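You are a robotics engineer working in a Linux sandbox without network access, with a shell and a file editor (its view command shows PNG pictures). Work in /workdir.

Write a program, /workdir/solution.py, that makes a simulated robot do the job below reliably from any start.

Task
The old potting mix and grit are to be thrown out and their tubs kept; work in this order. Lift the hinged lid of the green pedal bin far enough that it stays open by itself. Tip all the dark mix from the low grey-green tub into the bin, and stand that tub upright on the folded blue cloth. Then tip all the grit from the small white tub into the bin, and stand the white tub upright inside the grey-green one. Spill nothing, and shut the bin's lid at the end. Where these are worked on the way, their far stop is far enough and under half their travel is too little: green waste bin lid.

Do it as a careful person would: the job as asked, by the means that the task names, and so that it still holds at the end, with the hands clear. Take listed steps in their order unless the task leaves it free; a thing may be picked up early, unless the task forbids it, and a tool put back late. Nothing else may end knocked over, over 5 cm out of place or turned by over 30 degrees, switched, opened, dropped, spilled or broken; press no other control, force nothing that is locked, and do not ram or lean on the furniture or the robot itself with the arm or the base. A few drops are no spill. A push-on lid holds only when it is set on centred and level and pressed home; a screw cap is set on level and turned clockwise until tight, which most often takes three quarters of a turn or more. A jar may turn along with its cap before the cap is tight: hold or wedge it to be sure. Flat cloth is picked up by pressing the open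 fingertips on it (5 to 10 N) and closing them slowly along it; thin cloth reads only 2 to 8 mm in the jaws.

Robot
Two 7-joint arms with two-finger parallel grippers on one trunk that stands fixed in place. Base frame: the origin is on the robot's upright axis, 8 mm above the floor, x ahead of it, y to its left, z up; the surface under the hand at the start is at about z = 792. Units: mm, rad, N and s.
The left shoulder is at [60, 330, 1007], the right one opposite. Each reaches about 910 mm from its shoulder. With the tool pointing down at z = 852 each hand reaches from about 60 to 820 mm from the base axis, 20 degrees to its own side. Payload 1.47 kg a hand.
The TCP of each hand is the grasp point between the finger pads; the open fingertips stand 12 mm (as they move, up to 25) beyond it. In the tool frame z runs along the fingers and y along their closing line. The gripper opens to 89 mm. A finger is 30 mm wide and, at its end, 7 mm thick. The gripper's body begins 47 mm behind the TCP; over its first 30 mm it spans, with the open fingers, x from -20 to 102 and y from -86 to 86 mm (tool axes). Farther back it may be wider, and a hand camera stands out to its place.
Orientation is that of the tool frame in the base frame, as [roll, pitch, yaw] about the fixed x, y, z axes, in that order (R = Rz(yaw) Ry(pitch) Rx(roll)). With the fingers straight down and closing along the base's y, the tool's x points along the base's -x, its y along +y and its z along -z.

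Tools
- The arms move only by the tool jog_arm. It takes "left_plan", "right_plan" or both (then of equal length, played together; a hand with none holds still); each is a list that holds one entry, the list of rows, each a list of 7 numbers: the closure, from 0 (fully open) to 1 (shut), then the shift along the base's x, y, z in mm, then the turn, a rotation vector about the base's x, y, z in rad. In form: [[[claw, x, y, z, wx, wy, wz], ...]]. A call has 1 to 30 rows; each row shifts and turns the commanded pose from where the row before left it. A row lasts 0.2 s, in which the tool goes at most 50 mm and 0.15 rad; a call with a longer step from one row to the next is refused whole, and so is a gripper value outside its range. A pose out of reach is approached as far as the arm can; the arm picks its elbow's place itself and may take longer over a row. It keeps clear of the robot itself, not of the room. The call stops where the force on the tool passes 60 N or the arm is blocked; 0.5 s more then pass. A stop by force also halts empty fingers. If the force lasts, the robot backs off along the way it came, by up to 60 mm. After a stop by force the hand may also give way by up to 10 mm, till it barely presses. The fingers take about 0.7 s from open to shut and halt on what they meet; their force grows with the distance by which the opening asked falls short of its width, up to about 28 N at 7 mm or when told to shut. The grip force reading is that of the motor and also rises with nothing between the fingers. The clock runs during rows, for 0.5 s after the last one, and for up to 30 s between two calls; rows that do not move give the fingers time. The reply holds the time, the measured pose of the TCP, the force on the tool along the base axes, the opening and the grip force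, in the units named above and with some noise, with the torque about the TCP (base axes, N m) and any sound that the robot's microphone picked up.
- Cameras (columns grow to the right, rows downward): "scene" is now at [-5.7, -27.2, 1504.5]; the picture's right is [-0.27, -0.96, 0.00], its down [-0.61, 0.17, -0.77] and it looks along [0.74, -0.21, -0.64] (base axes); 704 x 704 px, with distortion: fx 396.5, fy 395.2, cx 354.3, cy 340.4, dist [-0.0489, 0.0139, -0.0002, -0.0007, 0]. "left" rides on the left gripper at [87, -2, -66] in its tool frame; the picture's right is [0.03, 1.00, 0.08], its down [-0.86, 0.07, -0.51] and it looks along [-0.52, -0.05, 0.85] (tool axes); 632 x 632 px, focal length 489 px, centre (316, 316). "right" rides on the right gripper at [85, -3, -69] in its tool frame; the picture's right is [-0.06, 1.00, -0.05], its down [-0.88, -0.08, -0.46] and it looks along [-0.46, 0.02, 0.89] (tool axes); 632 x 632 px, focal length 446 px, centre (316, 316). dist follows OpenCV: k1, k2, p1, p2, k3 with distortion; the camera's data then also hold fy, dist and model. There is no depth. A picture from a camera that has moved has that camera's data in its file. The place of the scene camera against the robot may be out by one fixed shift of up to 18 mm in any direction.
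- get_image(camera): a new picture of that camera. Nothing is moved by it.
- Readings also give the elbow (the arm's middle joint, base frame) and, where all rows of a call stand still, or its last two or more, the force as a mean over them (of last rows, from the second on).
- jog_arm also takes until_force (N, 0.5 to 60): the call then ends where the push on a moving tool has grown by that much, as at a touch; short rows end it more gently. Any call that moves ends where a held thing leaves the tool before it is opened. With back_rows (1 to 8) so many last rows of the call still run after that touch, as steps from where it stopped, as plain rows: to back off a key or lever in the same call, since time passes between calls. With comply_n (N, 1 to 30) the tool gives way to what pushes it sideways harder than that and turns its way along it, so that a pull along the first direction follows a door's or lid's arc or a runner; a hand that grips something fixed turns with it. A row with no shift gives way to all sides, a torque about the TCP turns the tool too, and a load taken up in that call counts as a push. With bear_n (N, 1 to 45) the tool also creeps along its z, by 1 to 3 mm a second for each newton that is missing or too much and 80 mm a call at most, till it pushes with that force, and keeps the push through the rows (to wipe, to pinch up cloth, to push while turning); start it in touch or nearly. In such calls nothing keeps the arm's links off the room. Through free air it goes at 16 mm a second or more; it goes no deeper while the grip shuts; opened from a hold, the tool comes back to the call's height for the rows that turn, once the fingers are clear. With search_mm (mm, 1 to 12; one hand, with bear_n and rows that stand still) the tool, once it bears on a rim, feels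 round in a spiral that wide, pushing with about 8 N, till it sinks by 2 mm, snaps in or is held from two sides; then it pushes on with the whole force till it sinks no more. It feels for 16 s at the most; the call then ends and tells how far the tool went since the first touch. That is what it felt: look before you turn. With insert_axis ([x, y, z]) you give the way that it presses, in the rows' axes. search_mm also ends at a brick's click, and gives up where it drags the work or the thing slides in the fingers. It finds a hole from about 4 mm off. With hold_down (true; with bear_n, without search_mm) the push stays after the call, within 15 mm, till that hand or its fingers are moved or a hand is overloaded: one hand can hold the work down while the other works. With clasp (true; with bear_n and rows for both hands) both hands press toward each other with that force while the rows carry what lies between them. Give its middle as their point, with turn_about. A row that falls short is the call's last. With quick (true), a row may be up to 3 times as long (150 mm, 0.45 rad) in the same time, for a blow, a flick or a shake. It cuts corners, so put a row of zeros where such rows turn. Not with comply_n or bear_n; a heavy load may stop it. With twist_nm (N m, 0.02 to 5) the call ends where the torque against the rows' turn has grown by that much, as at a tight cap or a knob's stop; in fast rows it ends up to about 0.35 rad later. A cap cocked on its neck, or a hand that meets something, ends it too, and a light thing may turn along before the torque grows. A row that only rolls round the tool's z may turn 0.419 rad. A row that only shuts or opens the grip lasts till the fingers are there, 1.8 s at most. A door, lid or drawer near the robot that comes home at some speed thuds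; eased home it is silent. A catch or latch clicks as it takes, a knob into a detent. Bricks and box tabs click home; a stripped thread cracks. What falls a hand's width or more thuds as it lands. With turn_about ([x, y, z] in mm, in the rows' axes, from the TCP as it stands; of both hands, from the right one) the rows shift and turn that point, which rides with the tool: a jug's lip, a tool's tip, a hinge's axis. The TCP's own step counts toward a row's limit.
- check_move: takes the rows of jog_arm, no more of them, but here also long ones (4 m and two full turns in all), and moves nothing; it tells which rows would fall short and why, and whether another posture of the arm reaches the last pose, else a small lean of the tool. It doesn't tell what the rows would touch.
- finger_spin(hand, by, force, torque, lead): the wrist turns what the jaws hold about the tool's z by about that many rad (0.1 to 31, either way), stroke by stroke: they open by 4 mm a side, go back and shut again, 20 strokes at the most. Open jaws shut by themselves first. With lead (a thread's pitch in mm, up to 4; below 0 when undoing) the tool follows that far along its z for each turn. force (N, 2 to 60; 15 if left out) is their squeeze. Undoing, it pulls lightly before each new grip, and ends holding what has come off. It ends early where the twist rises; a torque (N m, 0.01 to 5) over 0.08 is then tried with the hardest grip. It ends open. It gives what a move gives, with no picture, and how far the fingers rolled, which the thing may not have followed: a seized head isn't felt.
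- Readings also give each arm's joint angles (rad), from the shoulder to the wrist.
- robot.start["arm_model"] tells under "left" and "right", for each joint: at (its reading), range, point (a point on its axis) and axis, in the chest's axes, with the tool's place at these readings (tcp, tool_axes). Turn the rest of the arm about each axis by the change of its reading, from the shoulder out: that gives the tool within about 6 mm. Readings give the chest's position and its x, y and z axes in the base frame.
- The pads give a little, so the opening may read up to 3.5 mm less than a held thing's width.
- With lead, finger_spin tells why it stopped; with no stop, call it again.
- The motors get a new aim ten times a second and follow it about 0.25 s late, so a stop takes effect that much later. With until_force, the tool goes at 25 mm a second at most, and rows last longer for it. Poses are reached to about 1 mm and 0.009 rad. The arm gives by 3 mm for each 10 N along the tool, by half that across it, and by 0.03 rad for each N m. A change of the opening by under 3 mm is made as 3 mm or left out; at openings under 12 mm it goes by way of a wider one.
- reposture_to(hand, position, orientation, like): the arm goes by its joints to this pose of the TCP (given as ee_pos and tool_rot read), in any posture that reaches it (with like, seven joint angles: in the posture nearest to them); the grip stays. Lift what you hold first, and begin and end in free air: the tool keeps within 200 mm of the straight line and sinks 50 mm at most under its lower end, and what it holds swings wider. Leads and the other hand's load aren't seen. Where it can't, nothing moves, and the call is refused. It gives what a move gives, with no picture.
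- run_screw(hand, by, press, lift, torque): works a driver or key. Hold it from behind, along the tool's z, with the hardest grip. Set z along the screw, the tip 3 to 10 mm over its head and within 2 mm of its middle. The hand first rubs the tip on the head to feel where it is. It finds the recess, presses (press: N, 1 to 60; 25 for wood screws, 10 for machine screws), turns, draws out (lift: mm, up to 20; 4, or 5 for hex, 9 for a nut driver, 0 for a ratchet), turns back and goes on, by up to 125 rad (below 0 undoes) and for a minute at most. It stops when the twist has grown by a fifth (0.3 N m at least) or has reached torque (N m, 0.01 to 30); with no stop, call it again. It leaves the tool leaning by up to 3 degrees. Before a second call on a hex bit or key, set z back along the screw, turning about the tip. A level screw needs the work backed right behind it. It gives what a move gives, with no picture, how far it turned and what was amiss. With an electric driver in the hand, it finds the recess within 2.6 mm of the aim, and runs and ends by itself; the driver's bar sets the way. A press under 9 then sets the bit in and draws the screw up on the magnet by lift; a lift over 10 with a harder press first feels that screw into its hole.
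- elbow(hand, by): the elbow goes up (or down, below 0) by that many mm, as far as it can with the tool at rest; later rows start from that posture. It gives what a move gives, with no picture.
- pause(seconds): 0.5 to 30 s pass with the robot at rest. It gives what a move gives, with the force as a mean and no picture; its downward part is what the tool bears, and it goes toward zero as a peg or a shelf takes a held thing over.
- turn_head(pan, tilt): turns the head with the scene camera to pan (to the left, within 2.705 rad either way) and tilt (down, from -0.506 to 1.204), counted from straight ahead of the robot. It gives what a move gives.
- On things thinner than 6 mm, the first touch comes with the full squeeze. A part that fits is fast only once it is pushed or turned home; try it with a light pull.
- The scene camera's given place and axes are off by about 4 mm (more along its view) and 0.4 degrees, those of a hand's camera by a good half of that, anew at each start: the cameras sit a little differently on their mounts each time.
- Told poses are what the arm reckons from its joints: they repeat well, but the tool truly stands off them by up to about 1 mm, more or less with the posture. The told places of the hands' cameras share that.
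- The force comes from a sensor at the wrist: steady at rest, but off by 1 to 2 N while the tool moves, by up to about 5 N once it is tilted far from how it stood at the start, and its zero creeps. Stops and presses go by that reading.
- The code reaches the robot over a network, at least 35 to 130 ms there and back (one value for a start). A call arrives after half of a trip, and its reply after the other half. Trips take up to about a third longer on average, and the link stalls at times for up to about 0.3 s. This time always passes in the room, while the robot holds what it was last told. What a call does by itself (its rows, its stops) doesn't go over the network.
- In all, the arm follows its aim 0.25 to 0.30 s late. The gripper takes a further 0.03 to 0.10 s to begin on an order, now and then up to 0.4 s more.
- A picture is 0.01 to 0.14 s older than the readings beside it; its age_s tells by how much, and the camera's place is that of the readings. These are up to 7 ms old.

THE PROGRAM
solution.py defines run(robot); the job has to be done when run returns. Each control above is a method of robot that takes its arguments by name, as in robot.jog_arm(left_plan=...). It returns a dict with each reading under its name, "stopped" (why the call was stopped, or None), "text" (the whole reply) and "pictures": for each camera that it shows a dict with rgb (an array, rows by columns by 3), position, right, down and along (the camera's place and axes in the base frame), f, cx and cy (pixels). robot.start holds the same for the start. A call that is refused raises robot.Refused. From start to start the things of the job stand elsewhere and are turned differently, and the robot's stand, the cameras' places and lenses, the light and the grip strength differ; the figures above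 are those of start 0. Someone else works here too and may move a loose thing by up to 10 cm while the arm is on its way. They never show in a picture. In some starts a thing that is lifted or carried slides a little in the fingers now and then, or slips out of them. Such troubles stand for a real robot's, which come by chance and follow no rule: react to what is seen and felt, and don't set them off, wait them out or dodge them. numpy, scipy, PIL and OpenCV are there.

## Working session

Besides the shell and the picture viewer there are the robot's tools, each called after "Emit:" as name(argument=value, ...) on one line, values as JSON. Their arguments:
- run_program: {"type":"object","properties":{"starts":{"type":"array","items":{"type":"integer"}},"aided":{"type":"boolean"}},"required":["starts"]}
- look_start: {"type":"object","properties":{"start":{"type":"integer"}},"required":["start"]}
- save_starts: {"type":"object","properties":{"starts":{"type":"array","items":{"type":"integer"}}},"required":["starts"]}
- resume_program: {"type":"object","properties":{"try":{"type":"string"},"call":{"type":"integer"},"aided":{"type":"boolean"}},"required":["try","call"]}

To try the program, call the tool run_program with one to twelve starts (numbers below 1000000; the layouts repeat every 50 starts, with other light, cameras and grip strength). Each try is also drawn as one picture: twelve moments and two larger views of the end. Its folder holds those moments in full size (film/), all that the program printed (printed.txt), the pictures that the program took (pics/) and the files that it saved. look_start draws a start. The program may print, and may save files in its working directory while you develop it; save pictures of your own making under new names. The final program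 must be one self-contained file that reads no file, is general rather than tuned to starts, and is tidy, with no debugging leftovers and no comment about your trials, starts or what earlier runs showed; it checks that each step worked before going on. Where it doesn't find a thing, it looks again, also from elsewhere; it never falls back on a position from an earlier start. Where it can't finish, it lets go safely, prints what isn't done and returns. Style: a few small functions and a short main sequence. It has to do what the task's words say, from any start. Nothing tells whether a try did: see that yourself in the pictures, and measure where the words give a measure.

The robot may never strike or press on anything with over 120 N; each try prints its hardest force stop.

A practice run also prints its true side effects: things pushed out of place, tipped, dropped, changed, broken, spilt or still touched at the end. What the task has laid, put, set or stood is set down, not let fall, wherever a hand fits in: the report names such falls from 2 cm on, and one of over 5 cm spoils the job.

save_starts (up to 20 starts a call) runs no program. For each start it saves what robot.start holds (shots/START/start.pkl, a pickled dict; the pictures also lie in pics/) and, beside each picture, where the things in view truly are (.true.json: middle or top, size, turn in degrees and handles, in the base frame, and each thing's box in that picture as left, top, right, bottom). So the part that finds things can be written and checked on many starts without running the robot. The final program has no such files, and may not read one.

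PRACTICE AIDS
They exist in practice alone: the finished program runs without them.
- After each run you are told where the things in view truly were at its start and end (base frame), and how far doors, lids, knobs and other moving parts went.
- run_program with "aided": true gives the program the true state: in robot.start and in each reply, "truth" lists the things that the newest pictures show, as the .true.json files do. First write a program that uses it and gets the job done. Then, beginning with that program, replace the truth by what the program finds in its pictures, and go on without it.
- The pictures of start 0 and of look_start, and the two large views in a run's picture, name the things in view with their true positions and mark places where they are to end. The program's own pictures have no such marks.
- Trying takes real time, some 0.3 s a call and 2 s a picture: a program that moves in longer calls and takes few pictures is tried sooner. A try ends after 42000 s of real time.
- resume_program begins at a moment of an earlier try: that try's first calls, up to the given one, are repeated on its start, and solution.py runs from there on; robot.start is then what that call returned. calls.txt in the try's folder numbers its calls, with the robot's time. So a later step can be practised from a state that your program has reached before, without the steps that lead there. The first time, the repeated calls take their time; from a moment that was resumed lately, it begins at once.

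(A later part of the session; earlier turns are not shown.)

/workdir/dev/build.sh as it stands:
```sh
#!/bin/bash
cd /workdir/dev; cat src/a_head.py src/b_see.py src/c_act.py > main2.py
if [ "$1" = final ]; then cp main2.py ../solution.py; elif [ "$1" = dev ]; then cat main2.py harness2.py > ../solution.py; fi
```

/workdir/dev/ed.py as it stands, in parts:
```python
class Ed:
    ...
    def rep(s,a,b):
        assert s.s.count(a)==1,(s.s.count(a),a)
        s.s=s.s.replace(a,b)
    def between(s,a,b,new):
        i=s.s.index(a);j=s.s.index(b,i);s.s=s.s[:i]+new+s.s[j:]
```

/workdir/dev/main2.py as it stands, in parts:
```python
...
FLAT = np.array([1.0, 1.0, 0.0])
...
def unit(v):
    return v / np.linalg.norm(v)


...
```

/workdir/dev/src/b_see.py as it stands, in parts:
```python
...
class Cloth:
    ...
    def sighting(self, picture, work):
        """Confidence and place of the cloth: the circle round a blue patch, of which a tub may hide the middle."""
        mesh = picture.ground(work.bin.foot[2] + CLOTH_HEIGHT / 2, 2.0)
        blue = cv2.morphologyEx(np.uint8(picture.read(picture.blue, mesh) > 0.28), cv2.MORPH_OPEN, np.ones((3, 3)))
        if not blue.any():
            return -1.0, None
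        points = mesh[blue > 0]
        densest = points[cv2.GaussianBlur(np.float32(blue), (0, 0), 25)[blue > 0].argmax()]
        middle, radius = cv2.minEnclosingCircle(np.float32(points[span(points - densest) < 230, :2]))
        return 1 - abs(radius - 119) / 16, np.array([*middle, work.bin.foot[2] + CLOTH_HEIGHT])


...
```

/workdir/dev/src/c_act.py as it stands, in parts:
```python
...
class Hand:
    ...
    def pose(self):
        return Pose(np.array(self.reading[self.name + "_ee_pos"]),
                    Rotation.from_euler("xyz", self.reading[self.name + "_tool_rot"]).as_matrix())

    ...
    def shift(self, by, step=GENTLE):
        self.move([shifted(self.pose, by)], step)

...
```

```bash
cd /workdir/dev; cat src/c_act.py
```

```text
# ---------------------------------------------------------------- the arms

class Hand:
    def __init__(self, robot, name):
        self.robot, self.name, self.reading = robot, name, robot.start
        self.shoulder = np.add(robot.start["chest position"], robot.start["arm_model"][name]["point"][0])
        self.side = np.sign(self.shoulder[1])
        self.closure = 0.0
        self.load = None

    @property
    def pose(self):
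        return Pose(np.array(self.reading[self.name + "_ee_pos"]),
                    Rotation.from_euler("xyz", self.reading[self.name + "_tool_rot"]).as_matrix())

    def bearing(self, point):
        return azimuth(point - self.shoulder)

    def stretch(self, pose):
        return np.linalg.norm(pose.p + pose.R @ WRIST - self.shoulder)

    def look(self):
        return Picture(self.robot, self.name)

    def plans(self, poses, step, swing=0.145):
        """Arguments for the calls that lead through the poses, by at most that shift and turn a row."""
        rows, last = [], self.pose
        for pose in poses:
            change = np.r_[pose.p - last.p, turn_between(last.R, pose.R)]
            count = int(max(np.linalg.norm(change[:3]) / step, np.linalg.norm(change[3:]) / swing)) + 1
            rows += [[self.closure, *(change / count).tolist()]] * count
            last = pose
        return [{self.name + "_plan": [rows[i:i + 30]]} for i in range(0, len(rows), 30)]

    def reaches(self, poses):
        """Whether the arm can follow the poses from where it is."""
        some = poses[::-1 - len(poses) // 30][::-1]
        return "fall short" not in self.robot.check_move(**self.plans(some, np.inf, np.inf)[0])["text"]

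    def jog(self, **arguments):
        self.reading = self.robot.jog_arm(**arguments)
        if self.load and self.reading[self.name + "_width"] < THINNEST_GRIP:
            self.load = None
            raise Trouble("the tub is not in the fingers")
        return self.reading["stopped"]

    def move(self, poses, step, exactly=True):
        if exactly and not self.reaches(poses):
            raise Trouble(f"a pose is out of the {self.name} arm's reach")
        if any(self.jog(**plan) for plan in self.plans(poses, step)):
            raise Trouble(self.reading["stopped"])

    def shift(self, by, step=GENTLE):
        self.move([shifted(self.pose, by)], step)

    def feel(self, by, force):
        """Creep along; tell whether a touch of that force came on the way."""
        return any(self.jog(until_force=force, **plan) for plan in self.plans([shifted(self.pose, by)], 2.5))

    def set_opening(self, width):
        self.closure = 1 - width / FULL_OPENING
        self.jog(**{self.name + "_plan": [[[self.closure, 0, 0, 0, 0, 0, 0]]]})

    def route(self, goal, bin_):
        """Poses on a line to the goal that bends round the hand's own shoulder and round the bin."""
        start = self.pose
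        first, last = (turn(-self.bearing(end.p) * UP) @ end.R for end in (start, goal))
        count = int(max(np.linalg.norm(goal.p - start.p) / 33, np.linalg.norm(turn_between(start.R, goal.R)) / 0.12))
        poses = []
        for share in np.linspace(0, 1, count + 3)[1:-1]:
            p = start.p + share * (goal.p - start.p)
            for axis, berth in ((self.shoulder, 280), (bin_.mouth, 290)):
                least = min(berth, span(start.p - axis) + 200 * share, span(goal.p - axis) + 200 * (1 - share))
                p = p + max(0, least - span(p - axis)) * unit((p - axis) * FLAT)
            poses.append(Pose(p, turn(self.bearing(p) * UP) @ turn(share * turn_between(first, last)) @ first))
        return poses + [goal]

    def unwind(self, pose, wrist_bend):
        """Go to a pose by the joints, ending with the elbow up and the arm untwisted."""
        like = [float(-self.side * self.bearing(pose.p)), -0.8, 0.0, 2.3, 0.0, wrist_bend, 0.0]
        self.reading = self.robot.reposture_to(hand=self.name, position=pose.p.tolist(), like=like,
                                               orientation=Rotation.from_matrix(pose.R).as_euler("xyz").tolist())


def rest(hand, bin_):
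    """Draw the open hand back, clear of the work, with its camera on the bin."""
    toward = hand.bearing(bin_.mouth)
    pose = Pose(hand.shoulder * FLAT + 230 * heading(toward) + (bin_.mouth[2] + 180) * UP, tool_axes(toward, 77 * DEG))
    if np.linalg.norm(hand.pose.p - pose.p) < 20:
        return
    hand.move(hand.route(pose, bin_), FAST, exactly=False)
    twist = np.abs(hand.reading[hand.name + "_joint angles"])[2::2].max()
    if twist > 0.25 or np.linalg.norm(hand.pose.p - pose.p) > 20:
        hand.unwind(pose, 0.7)
    hand.set_opening(FULL_OPENING)


def roomy_pose(hand, bin_, point, offset):
    """The tool's pose at an offset from a point, swung round it so that the arm has room."""
    def cost(pose):
        outline = pose.p + np.vstack([HAND_OUTLINE, WRIST_OUTLINE]) @ pose.R.T
        gap = span(outline - bin_.mouth).min() - BIN_RADIUS
        return 5 * max(0, 35 - gap) + 2 * max(0, 220 - hand.stretch(pose))
    straight = hand.bearing(point) + np.arctan2(offset.p[1], span(point - hand.shoulder))
    swings = {skew: turn((straight + skew * DEG) * UP) for skew in range(-90, 91, 5)}
    poses = {skew: Pose(point + swing @ offset.p, swing @ offset.R) for skew, swing in swings.items()}
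    return poses[min(poses, key=lambda skew: abs(skew) + cost(poses[skew]))]


def stance(hand, bin_, point):
    """How far the fingers lean at a point, and which side of it (1 for left) lies away from the bin."""
    lean = np.interp(span(point - hand.shoulder), [400, 650, 780, 860], [22, 32, 38, 52]) * DEG
    return lean, 1 if hand.bearing(point) > hand.bearing(bin_.mouth) else -1


# ---------------------------------------------------------------- finding the things

class Work:
    """The robot's hands and what it knows of the things."""

    def __init__(self, robot):
        self.robot = robot
        self.hands = Hand(robot, "left"), Hand(robot, "right")
        self.bin = Bin()
        self.cloth = Cloth("blue cloth")
        self.mix = Tub("grey-green tub", 67.0, 62.0, [(0.2, 2), (-1, 0.2), (-0.1, 0.25), (-0.05, 0.3)], self.cloth)
        self.grit = Tub("white tub", 41.5, 75.0, [(0.5, 3), (0, 1.5), (-0.2, 0.15), (-0.1, 0.25)], self.mix)

    def other(self, hand):
        return self.hands[hand is self.hands[0]]

    def hand_for(self, thing):
        """The hand on the thing's side of the bin; for an empty tub, the one at its base if that gets to it."""
        own = self.hands[int(thing.top[1] < self.bin.mouth[1])]
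        if thing is self.cloth or not thing.empty:
            return own
        hand = self.hand_for(thing.base)
        before, beyond, _ = (self.bin.mouth - thing.top) * [1, hand.side, 0]
        return hand if beyond < min(before + 60, 230) else own

    def relay_spot(self, hand):
        """A place on the bench, on this hand's side, that the other hand reaches too."""
        return self.bin.foot + [-160, hand.side * 180, 0]


def see_bin(work):
    """Measure the bin with both hands' cameras; where they do not show it, look round with the head first."""
    if work.bin.mouth is None:
        for hand in work.hands:
            hand.unwind(Pose(hand.shoulder + [280, 0, 250], tool_axes(0.0, 20 * DEG)), 1.5)
    for pan in (0.0, 0.5, -0.5, 0.0):
        if work.bin.mouth is not None:
            for hand in work.hands:
                rest(hand, work.bin)
            if work.bin.find([hand.look() for hand in work.hands]):
                return
        work.robot.turn_head(pan=pan, tilt=0.7)
        work.bin.find([Picture(work.robot, "scene")])
    raise Trouble("the bin is not in sight")


def view(work, hand, point, distance):
    """A picture of a point from above."""
    rest(work.other(hand), work.bin)
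    lean, side = stance(hand, work.bin, point)
    R = tool_axes(0.0, lean)
    offset = Pose([0, 40 * side, 0] - R @ (CAMERA + distance * CAMERA_AXIS), R)
    hand.closure = 0.0
    hand.move(hand.route(roomy_pose(hand, work.bin, point, offset), work.bin), FAST)
    return hand.look()


def notice(work, thing, pictures):
    """Note where the pictures show a thing, or that its place is unknown."""
    confidence, top = max((thing.sighting(picture, work) for picture in pictures), key=lambda found: found[0])
    thing.top = top if confidence > 0 else None
    return confidence > 0


def locate(work, thing):
    """Measure a thing from close above and return that picture; search both sides of the bin if it is not there."""
    lookouts = [(-120, 330), (70, 380), (-210, 260), (-100, 500)]
    while True:
        if thing.top is not None:
            picture = view(work, work.hand_for(thing), thing.top, thing.view_distance)
            if notice(work, thing, [picture]):
                return picture
        if not lookouts:
            raise Trouble(f"the {thing.name} is not in sight")
        ahead, aside = lookouts.pop(0)
        pictures = [view(work, hand, work.bin.foot + [ahead, hand.side * aside, 0], 570) for hand in work.hands]
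        for missing in (work.cloth, work.mix, work.grit):
            if missing.top is None:
                notice(work, missing, pictures)


# ---------------------------------------------------------------- the lid

def push_pose(hand, bin_, angle, radius=135.0):
    """Shut fingertips against the lid's underside, that far from its middle toward the tab."""
    middle, along, _, _ = bin_.lid(angle)
    tip = middle + radius * along
    toward = np.clip(hand.bearing(tip), bin_.yaw - 50 * DEG, bin_.yaw + 50 * DEG)
    R = tool_axes(toward, np.interp(angle / DEG, [0, 94], [72, 94]) * DEG)
    return Pose(tip - R @ [15, 0, 23], R)


def fork_pose(hand, bin_, angle, out=0.0):
    """Parted fingers round the lid's edge, from the side; the one under the lid slides out to the tab as it sinks."""
    middle, along, right, normal = bin_.lid(angle)
    degrees = angle / DEG
    skew, lean = (np.interp(degrees, [15, 94], ends) * DEG for ends in ([72, 50], [72, 82]))
    z = tool_axes(bin_.yaw - hand.side * skew, lean)[:, 2]
    across = unit(normal - (normal @ z) * z)
    y = -hand.side * across
    around = np.interp(degrees, [6, 14, 30, 70], [-3, 8, 45, 85]) * DEG
    radius = np.interp(degrees, [6, 14, 30, 70], [146, 105, 85, 72]) + out
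    tip = middle + radius * (np.cos(around) * along - hand.side * np.sin(around) * right) - 2 * normal
    return Pose(tip + FORK_OPENING / 2 * across - 20 * z, np.column_stack([np.cross(y, z), y, z]))


def raising_path(hand, bin_):
    """From above the tab to under it and up; an arm too short for the whole arc ends with a push lower down."""
    arc = [push_pose(hand, bin_, angle) for angle in np.linspace(bin_.lid_angle, 92.5 * DEG, 30)]
    inward = unit(arc[0].R[:, 2] * FLAT)
    path = [shifted(arc[0], height * UP - gap * inward) for gap, height in ((70, 90), (50, -20), (0, -20))]
    path += [pose for pose in arc if hand.stretch(pose) < ARM_REACH]
    if hand.stretch(arc[-1]) >= ARM_REACH:
        path.append(shifted(path[-1], -40 * heading(bin_.yaw)))
        path += [push_pose(hand, bin_, degrees * DEG, 75) for degrees in (76, 92)]
    return path + 3 * path[-1:] + [shifted(path[-1], -80 * path[-1].R[:, 2])]


def lowering_path(hand, bin_):
    angle = min(bin_.lid_angle, 88 * DEG)
    beside = fork_pose(hand, bin_, angle, out=70)
    arc = [fork_pose(hand, bin_, each) for each in np.linspace(angle, 0, 40)]
    return [shifted(beside, -100 * heading(bin_.yaw)), beside] + arc


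def approach_lid(work, path_of, opening, strain):
    """Bring a hand that can follow its path, the less strained one if both can, to where the path begins."""
    def rank(hand):
        path = path_of(hand, work.bin)
        return not hand.reaches(hand.route(path[0], work.bin) + path), strain(hand)
    hand = min(work.hands, key=rank)
    hand.set_opening(opening)
    hand.move(hand.route(path_of(hand, work.bin)[0], work.bin), FAST)
    return hand


def raise_lid(work):
    def strain(hand):
        shut, upright = push_pose(hand, work.bin, 0.0), push_pose(hand, work.bin, 94 * DEG)
        skew = abs(hand.bearing(shut.p) - work.bin.yaw) / DEG
        return skew + 3 * max(0, hand.stretch(upright) - 610) + max(0, 230 - hand.stretch(shut))
    hand = approach_lid(work, raising_path, 0, strain)
    if not work.bin.find([each.look() for each in work.hands]):
        raise Trouble("the bin is not in sight")
    hand.move(raising_path(hand, work.bin), SLOW)


def lower_lid(work):
    def strain(hand):
        return hand.stretch(fork_pose(hand, work.bin, 90 * DEG))
    hand = approach_lid(work, lowering_path, FORK_OPENING, strain)
    hand.move(lowering_path(hand, work.bin), GENTLE)
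    hand.feel(-70 * UP, 4)
    above = shifted(hand.pose, 22 * UP)
    hand.move([above, shifted(above, -60 * heading(work.bin.yaw))], SLOW, exactly=False)


# ---------------------------------------------------------------- the tubs

def pinch(hand, bin_, tub):
    """The tool's offset from the rim's middle for a grip on the wall, on the side away from the bin."""
    lean, side = stance(hand, bin_, tub.top)
    if not tub.empty:  # a flatter hand reaches over a bin that is farther off
        lean = max(lean, np.interp(span(bin_.mouth - hand.shoulder), [640, 860], [22, 52]) * DEG)
    R = tool_axes(0.0, lean)
    lowest, foremost = R @ [-15, 0, 24], R @ [15, 0, 24]
    front, rear = foremost[0], lowest[0] - GRIP_DEPTH * np.tan(lean)
    bulge = (front - rear) ** 2 / (8 * tub.radius)
    return Pose(np.array([-(front + rear) / 2, side * (tub.radius - 1 - bulge / 2), -lowest[2] - GRIP_DEPTH]), R)


def pick(hand, bin_, tub):
    """Pinch the wall; the inner finger goes down in touch with it, so that no grain gets between."""
    grip = pinch(hand, bin_, tub)
    pose = roomy_pose(hand, bin_, tub.top, grip)
    hand.set_opening(30)
    hand.move([shifted(pose, 85 * UP), shifted(pose, 48 * UP)], SLOW)
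    if not tub.still_there(hand.look()) or hand.feel(-31 * UP, 6) or not tub.still_there(hand.look()):
        raise Trouble(f"the {tub.name} is no longer where it was seen")
    hand.set_opening(12)
    hand.shift(6 * unit((pose.p - tub.top) * FLAT), 3)
    hand.feel(-17 * UP, 8)
    hand.load = Load(tub, grip, origin=tub.top - tub.height * UP)
    hand.set_opening(0)
    hand.shift(60 * UP)


def pour_pose(hand, bin_, share):
    """The held tub over the bin's mouth, rolled away from the fingers by a share of the whole tip."""
    tub, grip, _ = hand.load
    toward, held = hand.bearing(bin_.mouth), np.arccos(-grip.R[2, 2])
    least = np.clip(np.interp(span(bin_.mouth - hand.shoulder), [700, 850], [46, 66]) * DEG, held, held + 14 * DEG)
    most = min(held + 25 * DEG, least + 14 * DEG)
    lean = np.interp(share, [0, 0.25, 0.5, 1], [least, most, most, least])
    R = turn(heading(toward) * np.sign(grip.p[1]) * 133 * DEG * share) @ tool_axes(toward, lean)
    tub_axes = R @ grip.R.T
    axis, offset = tub_axes[:, 2], tub_axes @ grip.p
    below = max(tub.radius * span(axis) + tub.height * max(axis[2], 0), -(offset + HAND_OUTLINE @ R.T)[:, 2].min())
    short, clearance = np.interp(share, [0, 0.3], [25, 8]), np.interp(share, [0, 0.3], [65, 28])
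    return Pose(bin_.mouth - 15 * axis * FLAT - short * heading(toward) + (below + clearance) * UP + offset, R)


def pour(work, hand):
    bin_ = work.bin
    near = pour_pose(hand, bin_, 0).p - 240 * heading(hand.bearing(bin_.mouth))
    near = Pose(near, turn(hand.bearing(near) * UP) @ hand.load.grip.R)
    hand.move(hand.route(near, bin_), FAST)
    if not bin_.follow(work.other(hand).look()):
        raise Trouble("the bin does not stand open")
    arc = [pour_pose(hand, bin_, share) for share in np.linspace(0, 1, 51)]
    try:
        hand.move(2 * arc[:1] + arc + 7 * arc[-1:], SLOW)
        hand.load.tub.pours += 1
    finally:
        reached = np.argmin([np.linalg.norm(turn_between(hand.pose.R, pose.R)) for pose in arc])
        hand.move(arc[reached::-2] + [near], SLOW, exactly=False)


def stand(hand, bin_, spot):
    """Lower the held tub until it bears on the spot, and only then let go."""
    tub, grip, _ = hand.load
    pose = roomy_pose(hand, bin_, spot + tub.height * UP, grip)
    pose = shifted(pose, 5 * unit((spot - pose.p) * FLAT))  # a held tub's foot sags toward the fingers
    hand.move(hand.route(shifted(pose, 110 * UP), bin_), FAST)
    if not hand.feel(-145 * UP, 6) or hand.pose.p[2] > pose.p[2] + 35:
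        hand.move([shifted(pose, 130 * UP)], SLOW)
        raise Trouble(f"the {tub.name} found no footing at the right height")
    hand.load, tub.top = None, spot + tub.height * UP
    hand.set_opening(22)
    hand.shift(60 * UP)


# ---------------------------------------------------------------- the job
# A step looks first. It returns True if its part is done, else it acts, and its next call checks the outcome.

def open_bin(work):
    see_bin(work)
    if work.bin.lid_angle > LID_STAYS_OPEN:
        return True
    raise_lid(work)
    return False


def put_away(work, tub, slack=24.0):
    """Tip a tub out and stand it on the middle of its base; one that is across the bin from it is passed on."""
    if work.bin.lid_angle <= LID_STAYS_OPEN and not open_bin(work):
        return False
    if tub.base is work.cloth:
        locate(work, work.cloth)
    elif not put_away(work, tub.base, slack=50.0):
        return False
    picture = locate(work, tub)
    if tub.empty and span(tub.top - tub.base.top) < slack:
        return True
    hand = work.hand_for(tub)
    if hand.name == picture.name:
        pick(hand, work.bin, tub)
        if not tub.empty:
            pour(work, hand)
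        stand(hand, work.bin, tub.base.seat if hand is work.hand_for(tub.base) else work.relay_spot(hand))
        tub.empty = tub.empty or tub.pours >= MOST_POURS or not tub.shows_grains(locate(work, tub))
    return False


def shut_bin(work):
    see_bin(work)
    if work.bin.lid_angle < LID_SHUT:
        return True
    lower_lid(work)
    return False


def back_off(work):
    """Set down what is held, draw both hands clear and look at the bin anew."""
    for hand in work.hands:
        for spot in (hand.load.origin, work.relay_spot(hand)) if hand.load else ():
            with suppress(Trouble):
                if hand.load:
                    stand(hand, work.bin, spot)
        if hand.load:
            raise Trouble(f"there is no place to set the {hand.load.tub.name} down")
        with suppress(Trouble):
            if hand.pose.p[2] < work.bin.foot[2] + 150:
                hand.set_opening(30)
                hand.shift(80 * UP)
            elif span(hand.pose.p - work.bin.mouth) < BIN_RADIUS + 60:
                hand.shift(-100 * hand.pose.R[:, 2])
    see_bin(work)


def achieve(work, step):
    """Repeat a step until it sees that it is done."""
    for _ in range(MOST_ROUNDS):
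        try:
            if step(work):
                return True
        except (Trouble, work.robot.Refused) as trouble:
            print("Trouble:", trouble)
            back_off(work)
    back_off(work)
    return False


def run(robot):
    work = Work(robot)
    steps = {"open the bin": open_bin,
             "tip out the grey-green tub and stand it on the cloth": partial(put_away, tub=work.mix),
             "tip out the white tub and stand it in the grey-green one": partial(put_away, tub=work.grit),
             "shut the bin": shut_bin}
    to_do = list(steps)
    try:
        while to_do and achieve(work, steps[to_do[0]]):
            to_do.pop(0)
    except (Trouble, robot.Refused) as trouble:
        print("Giving up:", trouble)
    print("Not done: " + "; ".join(to_do) if to_do else "Done.")
```

```bash
cd /workdir/dev; cat harness2.py; echo ------; cat t2.py; echo -----; cat tp.py; echo ----; cat lg.sh; cat ed.py; ls /workdir/runs
```

```text
# ---------------- development harness ----------------
import sys, pickle, time
np.set_printoptions(precision=2, suppress=True, linewidth=220)
TRUE = {}
class Spy:
    def __init__(s, robot):
        s.r = robot; s.start = robot.start; s.Refused = robot.Refused; s.shots = []; s.n = 0; s.log = open('log.txt', 'w'); s.take(robot.start); s.last = {}
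    def take(s, r):
        t = r.get('truth') or []
        for x in (t if isinstance(t, list) else t['things']): TRUE[x['name']] = dict(x, n=s.n)
    def where(s):
        f = sys._getframe(2); n = []
        while f:
            if f.f_globals is globals(): n.append('%s:%d' % (f.f_code.co_name, f.f_lineno))
            f = f.f_back
        return '>'.join([x for x in n[::-1] if x.split(':')[0] not in ('run', 'move', 'look', 'shift', 'achieve', '<lambda>', '<listcomp>', '<genexpr>', 'jog', '__init__', 'wrapped')][-3:])
    def __getattr__(s, name):
        def call(**kw):
            s.n += 1; w = s.where()
            try: r = getattr(s.r, name)(**kw)
            except s.Refused as e:
                print(s.n, w, name, 'REFUSED', e, file=s.log, flush=True); raise
            s.take(r)
            if name == 'get_image':
                pic = {k: v for k, v in r['pictures'][kw['camera']].items() if k != 'rgb'}
                s.shots.append(dict(pic, tag=w, cam=kw['camera'], n=s.n, truth=dict(TRUE), read={k: v for k, v in r.items() if k not in ('pictures', 'truth')}))
                pickle.dump(s.shots, open('shots.pkl', 'wb'))
                print(s.n, w, 'picture', len(s.shots) - 1, kw['camera'], file=s.log, flush=True)
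            elif name == 'check_move':
                if 'fall short' in r['text']: print(s.n, w, r['text'], file=s.log, flush=True)
            else:
                h = kw.get('hand') or ('left' if 'left_plan' in kw else 'right' if 'right_plan' in kw else s.h); s.h = h
                print(s.n, 't%.0f' % r['time_s'], w, h[0].upper(), np.round(r[h + '_ee_pos']), 'q', np.array(r[h + '_joint angles']), 'F', np.array(r[h + '_force']), 'w', r[h + '_width'],
                      (r['stopped'] or '')[:90], [l for l in r['text'].split('\n') if not l.startswith(('left_', 'right_', 'left joints', 'right joints', 'chest', 'head', 'time_s', 'stopped'))] or '', file=s.log, flush=True)
            for k in ('green waste bin', 'green waste bin lid', 'tub of potting mix', 'tub of grit', 'folded cleaning cloth'):
                if k in TRUE:
                    t = TRUE[k]; v = np.array([t['now']] if 'now' in t else [*t['centre'], t.get('tilt', 0)], float)
                    if k not in s.last or np.abs(v - s.last[k]).max() > 1.5:
                        print('       *', k, v, file=s.log, flush=True); s.last[k] = v
            for h in ('left', 'right'):
                if h + '_width' in r and 1 < r[h + '_width'] < 11.4:
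                    for k in ('tub of potting mix', 'tub of grit'):
                        if k not in TRUE: continue
                        v = Rotation.from_euler('xyz', r[h + '_tool_rot']).inv().apply(np.subtract(TRUE[k]['centre'], r[h + '_ee_pos']))
                        if np.linalg.norm(v) < 120 and np.abs(v - s.last.get(h + k, 0)).max() > 2.5:
                            print('       * INHAND', h, k, v.round(), 'w', r[h + '_width'], w, file=s.log, flush=True); s.last[h + k] = v
            return r
        return call
    h = 'left'
ERR = {}
def _top(n):
    t = TRUE[n]; return np.array([*t['centre'][:2], t['top_z'] if 'top_z' in t else t['foot_top_z'][1]])
NAMES = {'blue cloth': 'folded cleaning cloth', 'grey-green tub': 'tub of potting mix', 'white tub': 'tub of grit'}
def _wrap(cls, name, after):
    f = getattr(cls, name)
    def wrapped(self, *a):
        r = f(self, *a)
        try: print('   #', cls.__name__, name, after(self, r, *a), file=1)
        except KeyError: print('   #', cls.__name__, name, r, getattr(self, 'name', self), file=1)
        return r
    setattr(cls, name, wrapped)
def _note(k, v): ERR[k] = max(ERR.get(k, -9), round(float(v), 2)); return round(float(v), 2)
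def _bin(b, r, p):
    e = b.mouth - _top('green waste bin'); y = b.yaw / DEG - 90 - TRUE['green waste bin']['yaw']; a = b.lid_angle / DEG - TRUE['green waste bin lid']['now']
    if not isinstance(p, list): _note('follow', span(e))
    elif len(p) > 1: _note('bin', np.linalg.norm(e)), _note('yaw', abs(y)), _note('lid', abs(a))
    return r, e, round(float(y), 1), round(float(a), 1)
def _sight(t, r, p, w):
    e = r[1] - _top(NAMES[t.name]) if r[1] is not None else None
    if r[0] > 0: _note(t.name[:4], span(e))
    return t.name, round(float(r[0]), 2), e
_wrap(Bin, 'find', _bin); _wrap(Bin, 'follow', _bin); _wrap(Tub, 'sighting', _sight); _wrap(Cloth, 'sighting', _sight)
_wrap(Tub, 'still_there', lambda t, r, p: (r, -_note('-still', -np.sort(t.rims_near(p, t.top)[1])[..., -3:].mean(2).max())))
_wrap(Tub, 'shows_grains', lambda t, r, p: (r, _note('pours', t.pours)))
_run = run
def run(robot):
    global print
    spy = Spy(robot); import builtins
    def print(*a, file=None, flush=True, end='\n'):
        builtins.print(*a, file=spy.log, flush=True)
        if file is None: builtins.print(*a, end=end)
    try: _run(spy)
    finally: print(' '.join('%s=%g' % x for x in ERR.items()))
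------
from tp import *
from multiprocessing import Pool
def one(r):
    O=[];rng=np.random.default_rng(0)
    for i,s in enumerate(shots(r)[:60]):
        if s['cam']=='scene' or s['along'][2]>-.85 or not (s['tag'].startswith(('pick','stand:36')) or 'view' in s['tag']) or GRIT not in s['truth']: continue
        w=wk(s);h=s['position'][2]-w.bin.foot[2];w.bin.mouth[2]+=rng.uniform(-7,7)
        if h<290 or h>610: continue
        P=pic(s)
        for n,t in list(tubs().items())+[(CLOTH,Cloth('c'))]:
            T=ttop(s,n);c,top=t.sighting(P,w);e=span(top-T) if top is not None else 999;u,v=project(s,T)
            O.append((n,r[-11:],i,round(h),bool(inview(s,circle(T,getattr(t,'radius',110))) and (v<350 or abs(u-316)<70)),round(float(c),2),round(e),t.wall_looks(P,top[None])[0] if n!=CLOTH else 0))
    return O
O=sum(Pool(2).map(one,runs(*sys.argv[1:])),[])
for n in (MIX,GRIT,CLOTH):
    o=[x for x in O if x[0]==n];print(n)
    T=[x for x in o if x[4]];print(' in view',len(T),'conf',np.percentile([x[5] for x in T],[0,5,50]),'err',np.percentile([x[6] for x in T],[50,95,100]))
    for x in sorted(T,key=lambda x:x[5])[:4]: print('  ',*x[1:])
    if n!=CLOTH: print(np.percentile([x[7] for x in T if x[6]<10],[0,3,50,97,100],axis=0).T)
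    print(' false')
    for x in sorted([x for x in o if x[6]>14],key=lambda x:-x[5])[:4]: print('  ',*x[1:])
-----
from vis import *
from types import SimpleNamespace as NS
exec(open('/workdir/dev/src/a_head.py').read()+open('/workdir/dev/src/b_see.py').read())
def pic(s): return Picture(NS(get_image=lambda camera:{'pictures':{camera:s}}),'x')
def ttop(s,n):
    t=s['truth'][n];return np.array([*t['centre'][:2],t['top_z'] if 'top_z' in t else t['foot_top_z'][1]])
MIX,GRIT,CLOTH,BIN='tub of potting mix','tub of grit','folded cleaning cloth','green waste bin'
def wk(s):
    return NS(bin=Bin(ttop(s,BIN)),cloth=Cloth('c',ttop(s,CLOTH)))
def tubs():
    import re;src=open('/workdir/dev/src/c_act.py').read();self=NS(cloth=None,mix=None);L=dict(globals(),self=self)
    return {n:eval(re.search('self.%s = (.*)'%k,src)[1],L) for n,k in((MIX,'mix'),(GRIT,'grit'))}
def tubs0():
    return {MIX:Tub('m',67,62,[(0.25,1.5),(-0.95,0.15),(-0.1,0.24),(-0.04,0.28)],None),GRIT:Tub('g',41.5,75,[(0.5,2.2),(0.1,1.2),(-0.2,0.13),(-0.1,0.25)],None)}
def runs(*p): return sorted(r for x in p for r in glob.glob('/workdir/runs/%s*'%x))
def inview(s,P,m=0):
    uv=project(s,P);return ((uv>m)&(uv<s['rgb'].shape[0]-m)).all() and ((np.asarray(P)-s['position'])@s['along']>0).all()
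----
#!/bin/bash
# compact log
grep -v ' picture ' $1/log.txt | sed -E 's/ q \[[^]]*\]//; s/stopped in row ([0-9]+) \([a-z]+ hand\):/STOP\1/; s/  +/ /g; s/>(travel|set_opening|wait|feel):[0-9]+//' | cut -c1-${2:-150}
class Ed:
    def __init__(s,p): s.p='/workdir/dev/'+p;s.s=open(s.p).read()
    def __enter__(s): return s
    def __exit__(s,t,*a):
        if t is None: open(s.p,'w').write(s.s)
    def rep(s,a,b):
        assert s.s.count(a)==1,(s.s.count(a),a)
        s.s=s.s.replace(a,b)
    def between(s,a,b,new):
        i=s.s.index(a);j=s.s.index(b,i);s.s=s.s[:i]+new+s.s[j:]
003_start0
004_start0
005_start0
006_start0
007_start0
007_start1
007_start20
007_start4
008_start20
009_start1
009_start10
009_start11
009_start12
009_start2
009_start3
009_start36
009_start5
009_start6
009_start7
009_start8
009_start9
010_start10
010_start12
010_start13
010_start14
010_start15
010_start16
010_start17
010_start18
010_start19
010_start21
010_start22
010_start9
011_start23
011_start24
011_start25
011_start30
012_start25
012_start26
012_start27
012_start28
012_start29
012_start31
012_start32
012_start33
012_start34
012_start35
012_start36
012_start37
```

```bash
cd /workdir/dev; python - <<'E'
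from ed import Ed
with Ed('src/b_see.py') as e:
    e.rep("abs(radius - 119) / 16","abs(radius - 106) / 16")
with Ed('src/c_act.py') as e:
    e.rep('''    """Pinch the wall; the inner finger goes down in touch with it, so that no grain gets between."""''','''    """Pinch the wall; the fingers go the last stretch nearly shut, so that few grains get between them."""''')
    e.rep('''    hand.shift(6 * unit((pose.p - tub.top) * FLAT), 3)\n''','')
E
./build.sh dev; timeout 560 python t2.py 010 011 012 2>&1 | tail -50
```

```text
tub of potting mix
 in view 306 conf [-0.06  0.13  0.18] err [ 3.  6. 12.]
   012_start26 11 572 True -0.06 12 [ 0.8  -0.63  0.02  0.12]
   010_start16 23 356 True 0.1 4 [ 0.54 -0.31  0.08  0.18]
   010_start12 10 501 True 0.12 4 [ 1.09 -0.17 -0.05  0.14]
   010_start19 10 494 True 0.12 2 [ 1.27 -0.02  0.07  0.12]
[[ 0.27  0.32  0.55  1.23  1.44]
 [-0.88 -0.72 -0.44 -0.09  0.09]
 [-0.07 -0.02  0.07  0.13  0.19]
 [ 0.    0.07  0.16  0.25  0.28]]
 false
   012_start32 26 344 False -0.09 561 [ 0.08 -0.87 -0.12  0.1 ]
   012_start32 7 570 False -0.12 723 [ 0.26 -0.13 -0.2   0.32]
   012_start27 8 571 False -0.14 476 [ 0.84 -0.13 -0.05  0.12]
   012_start27 11 568 False -0.14 471 [ 0.93 -0.04 -0.04  0.13]
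tub of grit
 in view 186 conf [0.15 0.19 0.28] err [3. 6. 9.]
   012_start27 12 574 True 0.15 9 [1.09 0.02 0.01 0.13]
   012_start26 7 574 True 0.16 5 [ 0.65 -0.16 -0.13  0.19]
   012_start27 7 571 True 0.17 5 [ 1.16  0.   -0.    0.09]
   012_start34 7 566 True 0.17 3 [ 0.82  0.11 -0.14  0.18]
[[ 0.55  0.6   0.96  1.64  1.88]
 [-0.26 -0.01  0.39  0.64  0.71]
 [-0.16 -0.12 -0.02  0.06  0.1 ]
 [-0.07 -0.01  0.08  0.17  0.2 ]]
 false
   010_start17 10 489 False -0.03 570 [0.4  0.67 0.17 0.06]
   011_start25 7 576 False -0.03 406 [ 0.36  0.22 -0.35  0.21]
   011_start25 19 576 False -0.03 406 [ 0.32  0.16 -0.32  0.35]
   011_start25 22 576 False -0.03 406 [ 0.31  0.15 -0.33  0.39]
folded cleaning cloth
 in view 295 conf [0.67 0.74 0.91] err [ 5.  8. 11.]
   011_start25 54 352 True 0.67 5 0
   012_start34 24 356 True 0.67 4 0
   012_start25 40 572 True 0.68 7 0
   011_start25 14 351 True 0.73 5 0
 false
   010_start16 10 500 False 0.3 20 0
   012_start28 14 330 False 0.23 24 0
   010_start22 10 492 False 0.21 23 0
   012_start32 10 332 False 0.15 22 0
```

Emit:
run_program(starts=[25,50,54,59,60,62,65,67,70,75,76,78], aided=true)

```text
start 25: the program ran to its end; ended at 279 s after 173 calls; force stops 0; side effects: none; picture: runs/013_start25/film.png
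truly, at the start (base frame, mm): green waste bin lid middle [575.0, -9.0, 1172.0], turned to -0.0 degrees (shut 0.0, open 94.0); tub of potting mix middle [724.0, -327.0, 840.0], turned 90.0 degrees; green waste bin middle [576.0, -9.0, 981.0], turned -95.0 degrees; folded cleaning cloth middle [499.0, -323.0, 818.0]; tub of grit middle [376.0, 130.0, 846.0], turned 177.0 degrees; soil tub top [724.0, -327.0, 813.0], turned 90.0 degrees
truly, at the end (base frame, mm): green waste bin lid middle [575.0, -7.0, 1172.0], turned to -0.0 degrees (shut 0.0, open 94.0); tub of potting mix middle [506.0, -314.0, 854.0], turned 83.0 degrees; green waste bin middle [576.0, -7.0, 981.0], turned -94.0 degrees; folded cleaning cloth middle [499.0, -322.0, 817.0]; tub of grit middle [514.0, -319.0, 865.0], turned 150.0 degrees; soil tub top [505.0, -315.0, 827.0], turned 83.0 degrees
truly, parts that move: green waste bin lid turns from 0 (shut) to 94 (open) degrees: -0 at the start, -0 to 94 on the way, -0 at the end; green waste bin pedal turns from 0 (shut) to 6 (open) degrees: -0 at the start, -0 to -0 on the way, -0 at the end
Done.
bin=7.64 yaw=0.91 lid=2.56 blue=7.61 grey=5.47 whit=6.69 -still=-0.77 follow=6.93 pours=1

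start 50: the program ran to its end; ended at 344 s after 209 calls; force stops 0; side effects: none; picture: runs/013_start50/film.png
truly, at the start (base frame, mm): green waste bin lid middle [562.0, -27.0, 1155.0], turned to -0.0 degrees (shut 0.0, open 94.0); tub of potting mix middle [581.0, -433.0, 823.0], turned 144.0 degrees; green waste bin middle [563.0, -27.0, 964.0], turned -85.0 degrees; folded cleaning cloth middle [309.0, -513.0, 801.0]; tub of grit middle [452.0, 229.0, 829.0], turned -49.0 degrees; soil tub top [581.0, -433.0, 796.0], turned 144.0 degrees
truly, at the end (base frame, mm): green waste bin lid middle [562.0, -28.0, 1155.0], turned to -0.0 degrees (shut 0.0, open 94.0); tub of potting mix middle [321.0, -504.0, 838.0], turned 143.0 degrees; green waste bin middle [563.0, -27.0, 964.0], turned -85.0 degrees; folded cleaning cloth middle [309.0, -512.0, 800.0]; tub of grit middle [320.0, -506.0, 848.0], turned -171.0 degrees; soil tub top [322.0, -504.0, 810.0], turned 143.0 degrees
truly, parts that move: green waste bin lid turns from 0 (shut) to 94 (open) degrees: -0 at the start, -0 to 94 on the way, -0 at the end; green waste bin pedal turns from 0 (shut) to 6 (open) degrees: -0 at the start, -0 to -0 on the way, -0 at the end
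Done.
bin=4.68 yaw=1.12 lid=0.44 blue=9.76 grey=6.46 whit=4.93 -still=-0.77 follow=5.04 pours=2

start 54: the program ran to its end; ended at 352 s after 208 calls; force stops 0; side effects: none; picture: runs/013_start54/film.png
truly, at the start (base frame, mm): green waste bin lid middle [633.0, 129.0, 1169.0], turned to -0.0 degrees (shut 0.0, open 94.0); tub of potting mix middle [740.0, -88.0, 837.0], turned 13.0 degrees; green waste bin middle [634.0, 129.0, 979.0], turned -95.0 degrees; folded cleaning cloth middle [485.0, -224.0, 816.0]; tub of grit middle [461.0, 525.0, 844.0], turned -133.0 degrees; soil tub top [740.0, -88.0, 810.0], turned 13.0 degrees
truly, at the end (base frame, mm): green waste bin lid middle [637.0, 133.0, 1169.0], turned to -0.0 degrees (shut 0.0, open 94.0); tub of potting mix middle [485.0, -220.0, 851.0], turned 4.0 degrees; green waste bin middle [638.0, 133.0, 979.0], turned -95.0 degrees; folded cleaning cloth middle [485.0, -223.0, 814.0]; tub of grit middle [488.0, -223.0, 861.0], turned 162.0 degrees; soil tub top [485.0, -219.0, 824.0], turned 4.0 degrees
truly, parts that move: green waste bin lid turns from 0 (shut) to 94 (open) degrees: -0 at the start, -0 to 94 on the way, -0 at the end; green waste bin pedal turns from 0 (shut) to 6 (open) degrees: -0 at the start, -0 to -0 on the way, -0 at the end
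Done.
bin=6.64 yaw=0.54 lid=4.28 blue=4.72 grey=2.85 whit=4.1 -still=-0.74 follow=3.68 pours=2

start 59: the program ran to its end; ended at 328 s after 193 calls; force stops 0; side effects: none; picture: runs/013_start59/film.png
truly, at the start (base frame, mm): green waste bin lid middle [607.0, 44.0, 1157.0], turned to -0.0 degrees (shut 0.0, open 94.0); tub of potting mix middle [747.0, -282.0, 825.0], turned -130.0 degrees; green waste bin middle [608.0, 44.0, 966.0], turned -90.0 degrees; folded cleaning cloth middle [485.0, -437.0, 803.0]; tub of grit middle [462.0, 334.0, 831.0], turned 125.0 degrees; soil tub top [747.0, -282.0, 798.0], turned -130.0 degrees
truly, at the end (base frame, mm): green waste bin lid middle [608.0, 43.0, 1157.0], turned to -0.0 degrees (shut 0.0, open 94.0); tub of potting mix middle [492.0, -445.0, 838.0], turned -155.0 degrees; green waste bin middle [609.0, 43.0, 966.0], turned -89.0 degrees; folded cleaning cloth middle [486.0, -436.0, 802.0]; tub of grit middle [494.0, -451.0, 851.0], turned 47.0 degrees; soil tub top [492.0, -445.0, 811.0], turned -155.0 degrees
truly, parts that move: green waste bin lid turns from 0 (shut) to 94 (open) degrees: -0 at the start, -0 to 94 on the way, -0 at the end; green waste bin pedal turns from 0 (shut) to 6 (open) degrees: -0 at the start, -0 to -0 on the way, -0 at the end
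Done.
bin=2.72 yaw=1.07 lid=1.65 blue=9.03 whit=2.48 grey=3.7 -still=-0.69 follow=3.04 pours=1

start 60: the program ran to its end; ended at 336 s after 209 calls; force stops 0; side effects: none; picture: runs/013_start60/film.png
truly, at the start (base frame, mm): green waste bin lid middle [538.0, 138.0, 1173.0], turned to -0.0 degrees (shut 0.0, open 94.0); tub of potting mix middle [679.0, -56.0, 841.0], turned 88.0 degrees; green waste bin middle [539.0, 138.0, 982.0], turned -75.0 degrees; folded cleaning cloth middle [392.0, -132.0, 819.0]; tub of grit middle [472.0, 382.0, 847.0], turned 32.0 degrees; soil tub top [679.0, -56.0, 814.0], turned 88.0 degrees
truly, at the end (base frame, mm): green waste bin lid middle [541.0, 136.0, 1173.0], turned to -0.0 degrees (shut 0.0, open 94.0); tub of potting mix middle [396.0, -124.0, 854.0], turned 104.0 degrees; green waste bin middle [542.0, 136.0, 982.0], turned -76.0 degrees; folded cleaning cloth middle [392.0, -131.0, 818.0]; tub of grit middle [403.0, -130.0, 865.0], turned -36.0 degrees; soil tub top [396.0, -124.0, 827.0], turned 104.0 degrees
truly, parts that move: green waste bin lid turns from 0 (shut) to 94 (open) degrees: -0 at the start, -0 to 94 on the way, -0 at the end; green waste bin pedal turns from 0 (shut) to 6 (open) degrees: -0 at the start, -0 to -0 on the way, -0 at the end
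Done.
bin=4.38 yaw=1.23 lid=2.27 blue=2 grey=4.89 whit=4.14 -still=-0.77 follow=4.19 pours=2

start 62: the program ran to its end; ended at 284 s after 172 calls; force stops 0; side effects: none; picture: runs/013_start62/film.png
truly, at the start (base frame, mm): green waste bin lid middle [626.0, -64.0, 1170.0], turned to -0.0 degrees (shut 0.0, open 94.0); tub of potting mix middle [695.0, -323.0, 838.0], turned 143.0 degrees; green waste bin middle [627.0, -64.0, 979.0], turned -97.0 degrees; folded cleaning cloth middle [446.0, -518.0, 816.0]; tub of grit middle [530.0, 197.0, 845.0], turned 94.0 degrees; soil tub top [695.0, -323.0, 811.0], turned 143.0 degrees
truly, at the end (base frame, mm): green waste bin lid middle [626.0, -64.0, 1170.0], turned to -0.0 degrees (shut 0.0, open 94.0); tub of potting mix middle [455.0, -517.0, 852.0], turned 109.0 degrees; green waste bin middle [627.0, -64.0, 979.0], turned -97.0 degrees; folded cleaning cloth middle [446.0, -517.0, 815.0]; tub of grit middle [459.0, -526.0, 863.0], turned 17.0 degrees; soil tub top [455.0, -518.0, 825.0], turned 109.0 degrees
truly, parts that move: green waste bin lid turns from 0 (shut) to 94 (open) degrees: -0 at the start, -0 to 94 on the way, -0 at the end; green waste bin pedal turns from 0 (shut) to 6 (open) degrees: -0 at the start, -0 to -0 on the way, -0 at the end
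Done.
bin=7.03 yaw=0.3 lid=1.7 blue=5.23 grey=5.85 whit=7.08 -still=-0.71 follow=4.8 pours=1

start 65: the program ran to its end; ended at 347 s after 208 calls; force stops 0; side effects: none; picture: runs/013_start65/film.png
truly, at the start (base frame, mm): green waste bin lid middle [622.0, 41.0, 1154.0], turned to -0.0 degrees (shut 0.0, open 94.0); tub of potting mix middle [754.0, -311.0, 822.0], turned 92.0 degrees; green waste bin middle [623.0, 41.0, 963.0], turned -71.0 degrees; folded cleaning cloth middle [514.0, -427.0, 800.0]; tub of grit middle [404.0, 475.0, 828.0], turned -31.0 degrees; soil tub top [754.0, -311.0, 795.0], turned 92.0 degrees
truly, at the end (base frame, mm): green waste bin lid middle [622.0, 40.0, 1154.0], turned to -0.0 degrees (shut 0.0, open 94.0); tub of potting mix middle [519.0, -423.0, 835.0], turned 70.0 degrees; green waste bin middle [623.0, 41.0, 963.0], turned -72.0 degrees; folded cleaning cloth middle [514.0, -427.0, 798.0]; tub of grit middle [523.0, -428.0, 846.0], turned -126.0 degrees; soil tub top [519.0, -423.0, 808.0], turned 70.0 degrees
truly, parts that move: green waste bin lid turns from 0 (shut) to 94 (open) degrees: -0 at the start, -0 to 94 on the way, -0 at the end; green waste bin pedal turns from 0 (shut) to 6 (open) degrees: -0 at the start, -0 to -0 on the way, -0 at the end
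Done.
bin=5.16 yaw=0.79 lid=0.3 blue=7.2 grey=13.18 whit=2.26 -still=-0.78 follow=5.35 pours=2

start 67: the program ran to its end; ended at 416 s after 256 calls; force stops 0; side effects: none; picture: runs/013_start67/film.png
truly, at the start (base frame, mm): green waste bin lid middle [625.0, -12.0, 1172.0], turned to -0.0 degrees (shut 0.0, open 94.0); tub of potting mix middle [649.0, -421.0, 840.0], turned 32.0 degrees; green waste bin middle [626.0, -13.0, 981.0], turned -96.0 degrees; folded cleaning cloth middle [454.0, -296.0, 818.0]; tub of grit middle [426.0, 100.0, 846.0], turned -177.0 degrees; soil tub top [649.0, -421.0, 813.0], turned 32.0 degrees
truly, at the end (base frame, mm): green waste bin lid middle [709.0, -67.0, 1172.0], turned to -0.0 degrees (shut 0.0, open 94.0); tub of potting mix middle [461.0, -289.0, 854.0], turned 52.0 degrees; green waste bin middle [710.0, -67.0, 981.0], turned -97.0 degrees; folded cleaning cloth middle [454.0, -296.0, 817.0]; tub of grit middle [461.0, -292.0, 865.0], turned 147.0 degrees; soil tub top [461.0, -288.0, 827.0], turned 52.0 degrees
truly, parts that move: green waste bin lid turns from 0 (shut) to 94 (open) degrees: -0 at the start, -0 to 94 on the way, -0 at the end; green waste bin pedal turns from 0 (shut) to 6 (open) degrees: -0 at the start, -0 to -0 on the way, -0 at the end
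Trouble: the tub is not in the fingers
Done.
bin=6.8 yaw=2.08 lid=1.18 blue=5.95 grey=3.61 -still=-0.76 follow=8.26 pours=2 whit=6.23

start 70: the program ran to its end; ended at 360 s after 209 calls; force stops 0; side effects: none; picture: runs/013_start70/film.png
truly, at the start (base frame, mm): green waste bin lid middle [572.0, -61.0, 1156.0], turned to -0.0 degrees (shut 0.0, open 94.0); tub of potting mix middle [696.0, -264.0, 824.0], turned -174.0 degrees; green waste bin middle [573.0, -61.0, 965.0], turned -65.0 degrees; folded cleaning cloth middle [532.0, -494.0, 802.0]; tub of grit middle [382.0, 350.0, 830.0], turned -173.0 degrees; soil tub top [696.0, -264.0, 797.0], turned -174.0 degrees
truly, at the end (base frame, mm): green waste bin lid middle [572.0, -61.0, 1156.0], turned to -0.0 degrees (shut 0.0, open 94.0); tub of potting mix middle [544.0, -495.0, 838.0], turned 149.0 degrees; green waste bin middle [573.0, -61.0, 965.0], turned -65.0 degrees; folded cleaning cloth middle [532.0, -493.0, 801.0]; tub of grit middle [547.0, -500.0, 848.0], turned 114.0 degrees; soil tub top [544.0, -495.0, 810.0], turned 149.0 degrees
truly, parts that move: green waste bin lid turns from 0 (shut) to 94 (open) degrees: -0 at the start, -0 to 94 on the way, -0 at the end; green waste bin pedal turns from 0 (shut) to 6 (open) degrees: -0 at the start, -0 to -0 on the way, -0 at the end
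Done.
bin=4.1 yaw=0.2 lid=1.29 blue=7.34 grey=3.45 whit=5.77 -still=-0.7 follow=2.54 pours=2

start 75: the program ran to its end; ended at 341 s after 209 calls; force stops 0; side effects: none; picture: runs/013_start75/film.png
truly, at the start (base frame, mm): green waste bin lid middle [575.0, -9.0, 1172.0], turned to -0.0 degrees (shut 0.0, open 94.0); tub of potting mix middle [724.0, -327.0, 840.0], turned 90.0 degrees; green waste bin middle [576.0, -9.0, 981.0], turned -95.0 degrees; folded cleaning cloth middle [499.0, -323.0, 818.0]; tub of grit middle [376.0, 130.0, 846.0], turned 177.0 degrees; soil tub top [724.0, -327.0, 813.0], turned 90.0 degrees
truly, at the end (base frame, mm): green waste bin lid middle [575.0, -8.0, 1172.0], turned to -0.0 degrees (shut 0.0, open 94.0); tub of potting mix middle [503.0, -314.0, 854.0], turned 76.0 degrees; green waste bin middle [576.0, -9.0, 981.0], turned -95.0 degrees; folded cleaning cloth middle [499.0, -322.0, 817.0]; tub of grit middle [514.0, -313.0, 865.0], turned 147.0 degrees; soil tub top [504.0, -314.0, 827.0], turned 76.0 degrees
truly, parts that move: green waste bin lid turns from 0 (shut) to 94 (open) degrees: -0 at the start, -0 to 94 on the way, -0 at the end; green waste bin pedal turns from 0 (shut) to 6 (open) degrees: -0 at the start, -0 to -0 on the way, -0 at the end
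Done.
bin=6.32 yaw=0.47 lid=1.21 blue=5.7 grey=3.3 whit=3.39 -still=-0.72 follow=4.73 pours=2

start 76: the program ran to its end; ended at 317 s after 192 calls; force stops 0; side effects: none; picture: runs/013_start76/film.png
truly, at the start (base frame, mm): green waste bin lid middle [623.0, 110.0, 1157.0], turned to -0.0 degrees (shut 0.0, open 94.0); tub of potting mix middle [822.0, -254.0, 825.0], turned 127.0 degrees; green waste bin middle [624.0, 110.0, 966.0], turned -94.0 degrees; folded cleaning cloth middle [526.0, -188.0, 803.0]; tub of grit middle [399.0, 434.0, 832.0], turned 161.0 degrees
truly, at the end (base frame, mm): green waste bin lid middle [624.0, 110.0, 1157.0], turned to -0.0 degrees (shut 0.0, open 94.0); tub of potting mix middle [534.0, -179.0, 839.0], turned 131.0 degrees; green waste bin middle [625.0, 110.0, 966.0], turned -94.0 degrees; folded cleaning cloth middle [526.0, -188.0, 802.0]; tub of grit middle [540.0, -179.0, 849.0], turned 125.0 degrees
truly, parts that move: green waste bin lid turns from 0 (shut) to 94 (open) degrees: -0 at the start, -0 to 94 on the way, -0 at the end; green waste bin pedal turns from 0 (shut) to 6 (open) degrees: -0 at the start, -0 to -0 on the way, -0 at the end
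Done.
bin=4.52 yaw=0.76 lid=0.31 blue=3.67 whit=4.6 grey=3.95 -still=-0.78 follow=2.83 pours=1

start 78: the program ran to its end; ended at 283 s after 173 calls; force stops 0; side effects: none; picture: runs/013_start78/film.png
truly, at the start (base frame, mm): green waste bin lid middle [618.0, 7.0, 1153.0], turned to -0.0 degrees (shut 0.0, open 94.0); tub of potting mix middle [707.0, -368.0, 821.0], turned -104.0 degrees; green waste bin middle [619.0, 7.0, 963.0], turned -108.0 degrees; folded cleaning cloth middle [451.0, -437.0, 800.0]; tub of grit middle [510.0, 251.0, 828.0], turned 45.0 degrees; soil tub top [707.0, -368.0, 794.0], turned -104.0 degrees
truly, at the end (base frame, mm): green waste bin lid middle [620.0, 7.0, 1153.0], turned to -0.0 degrees (shut 0.0, open 94.0); tub of potting mix middle [465.0, -437.0, 836.0], turned -112.0 degrees; green waste bin middle [621.0, 7.0, 963.0], turned -108.0 degrees; folded cleaning cloth middle [451.0, -437.0, 798.0]; tub of grit middle [465.0, -441.0, 846.0], turned -28.0 degrees; soil tub top [465.0, -436.0, 809.0], turned -112.0 degrees
truly, parts that move: green waste bin lid turns from 0 (shut) to 94 (open) degrees: -0 at the start, -0 to 94 on the way, -0 at the end; green waste bin pedal turns from 0 (shut) to 6 (open) degrees: -0 at the start, -0 to -0 on the way, -0 at the end
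Done.
bin=2.49 yaw=0.26 lid=2.33 blue=5.06 grey=3.03 whit=4.19 -still=-0.7 follow=4.95 pours=1
```

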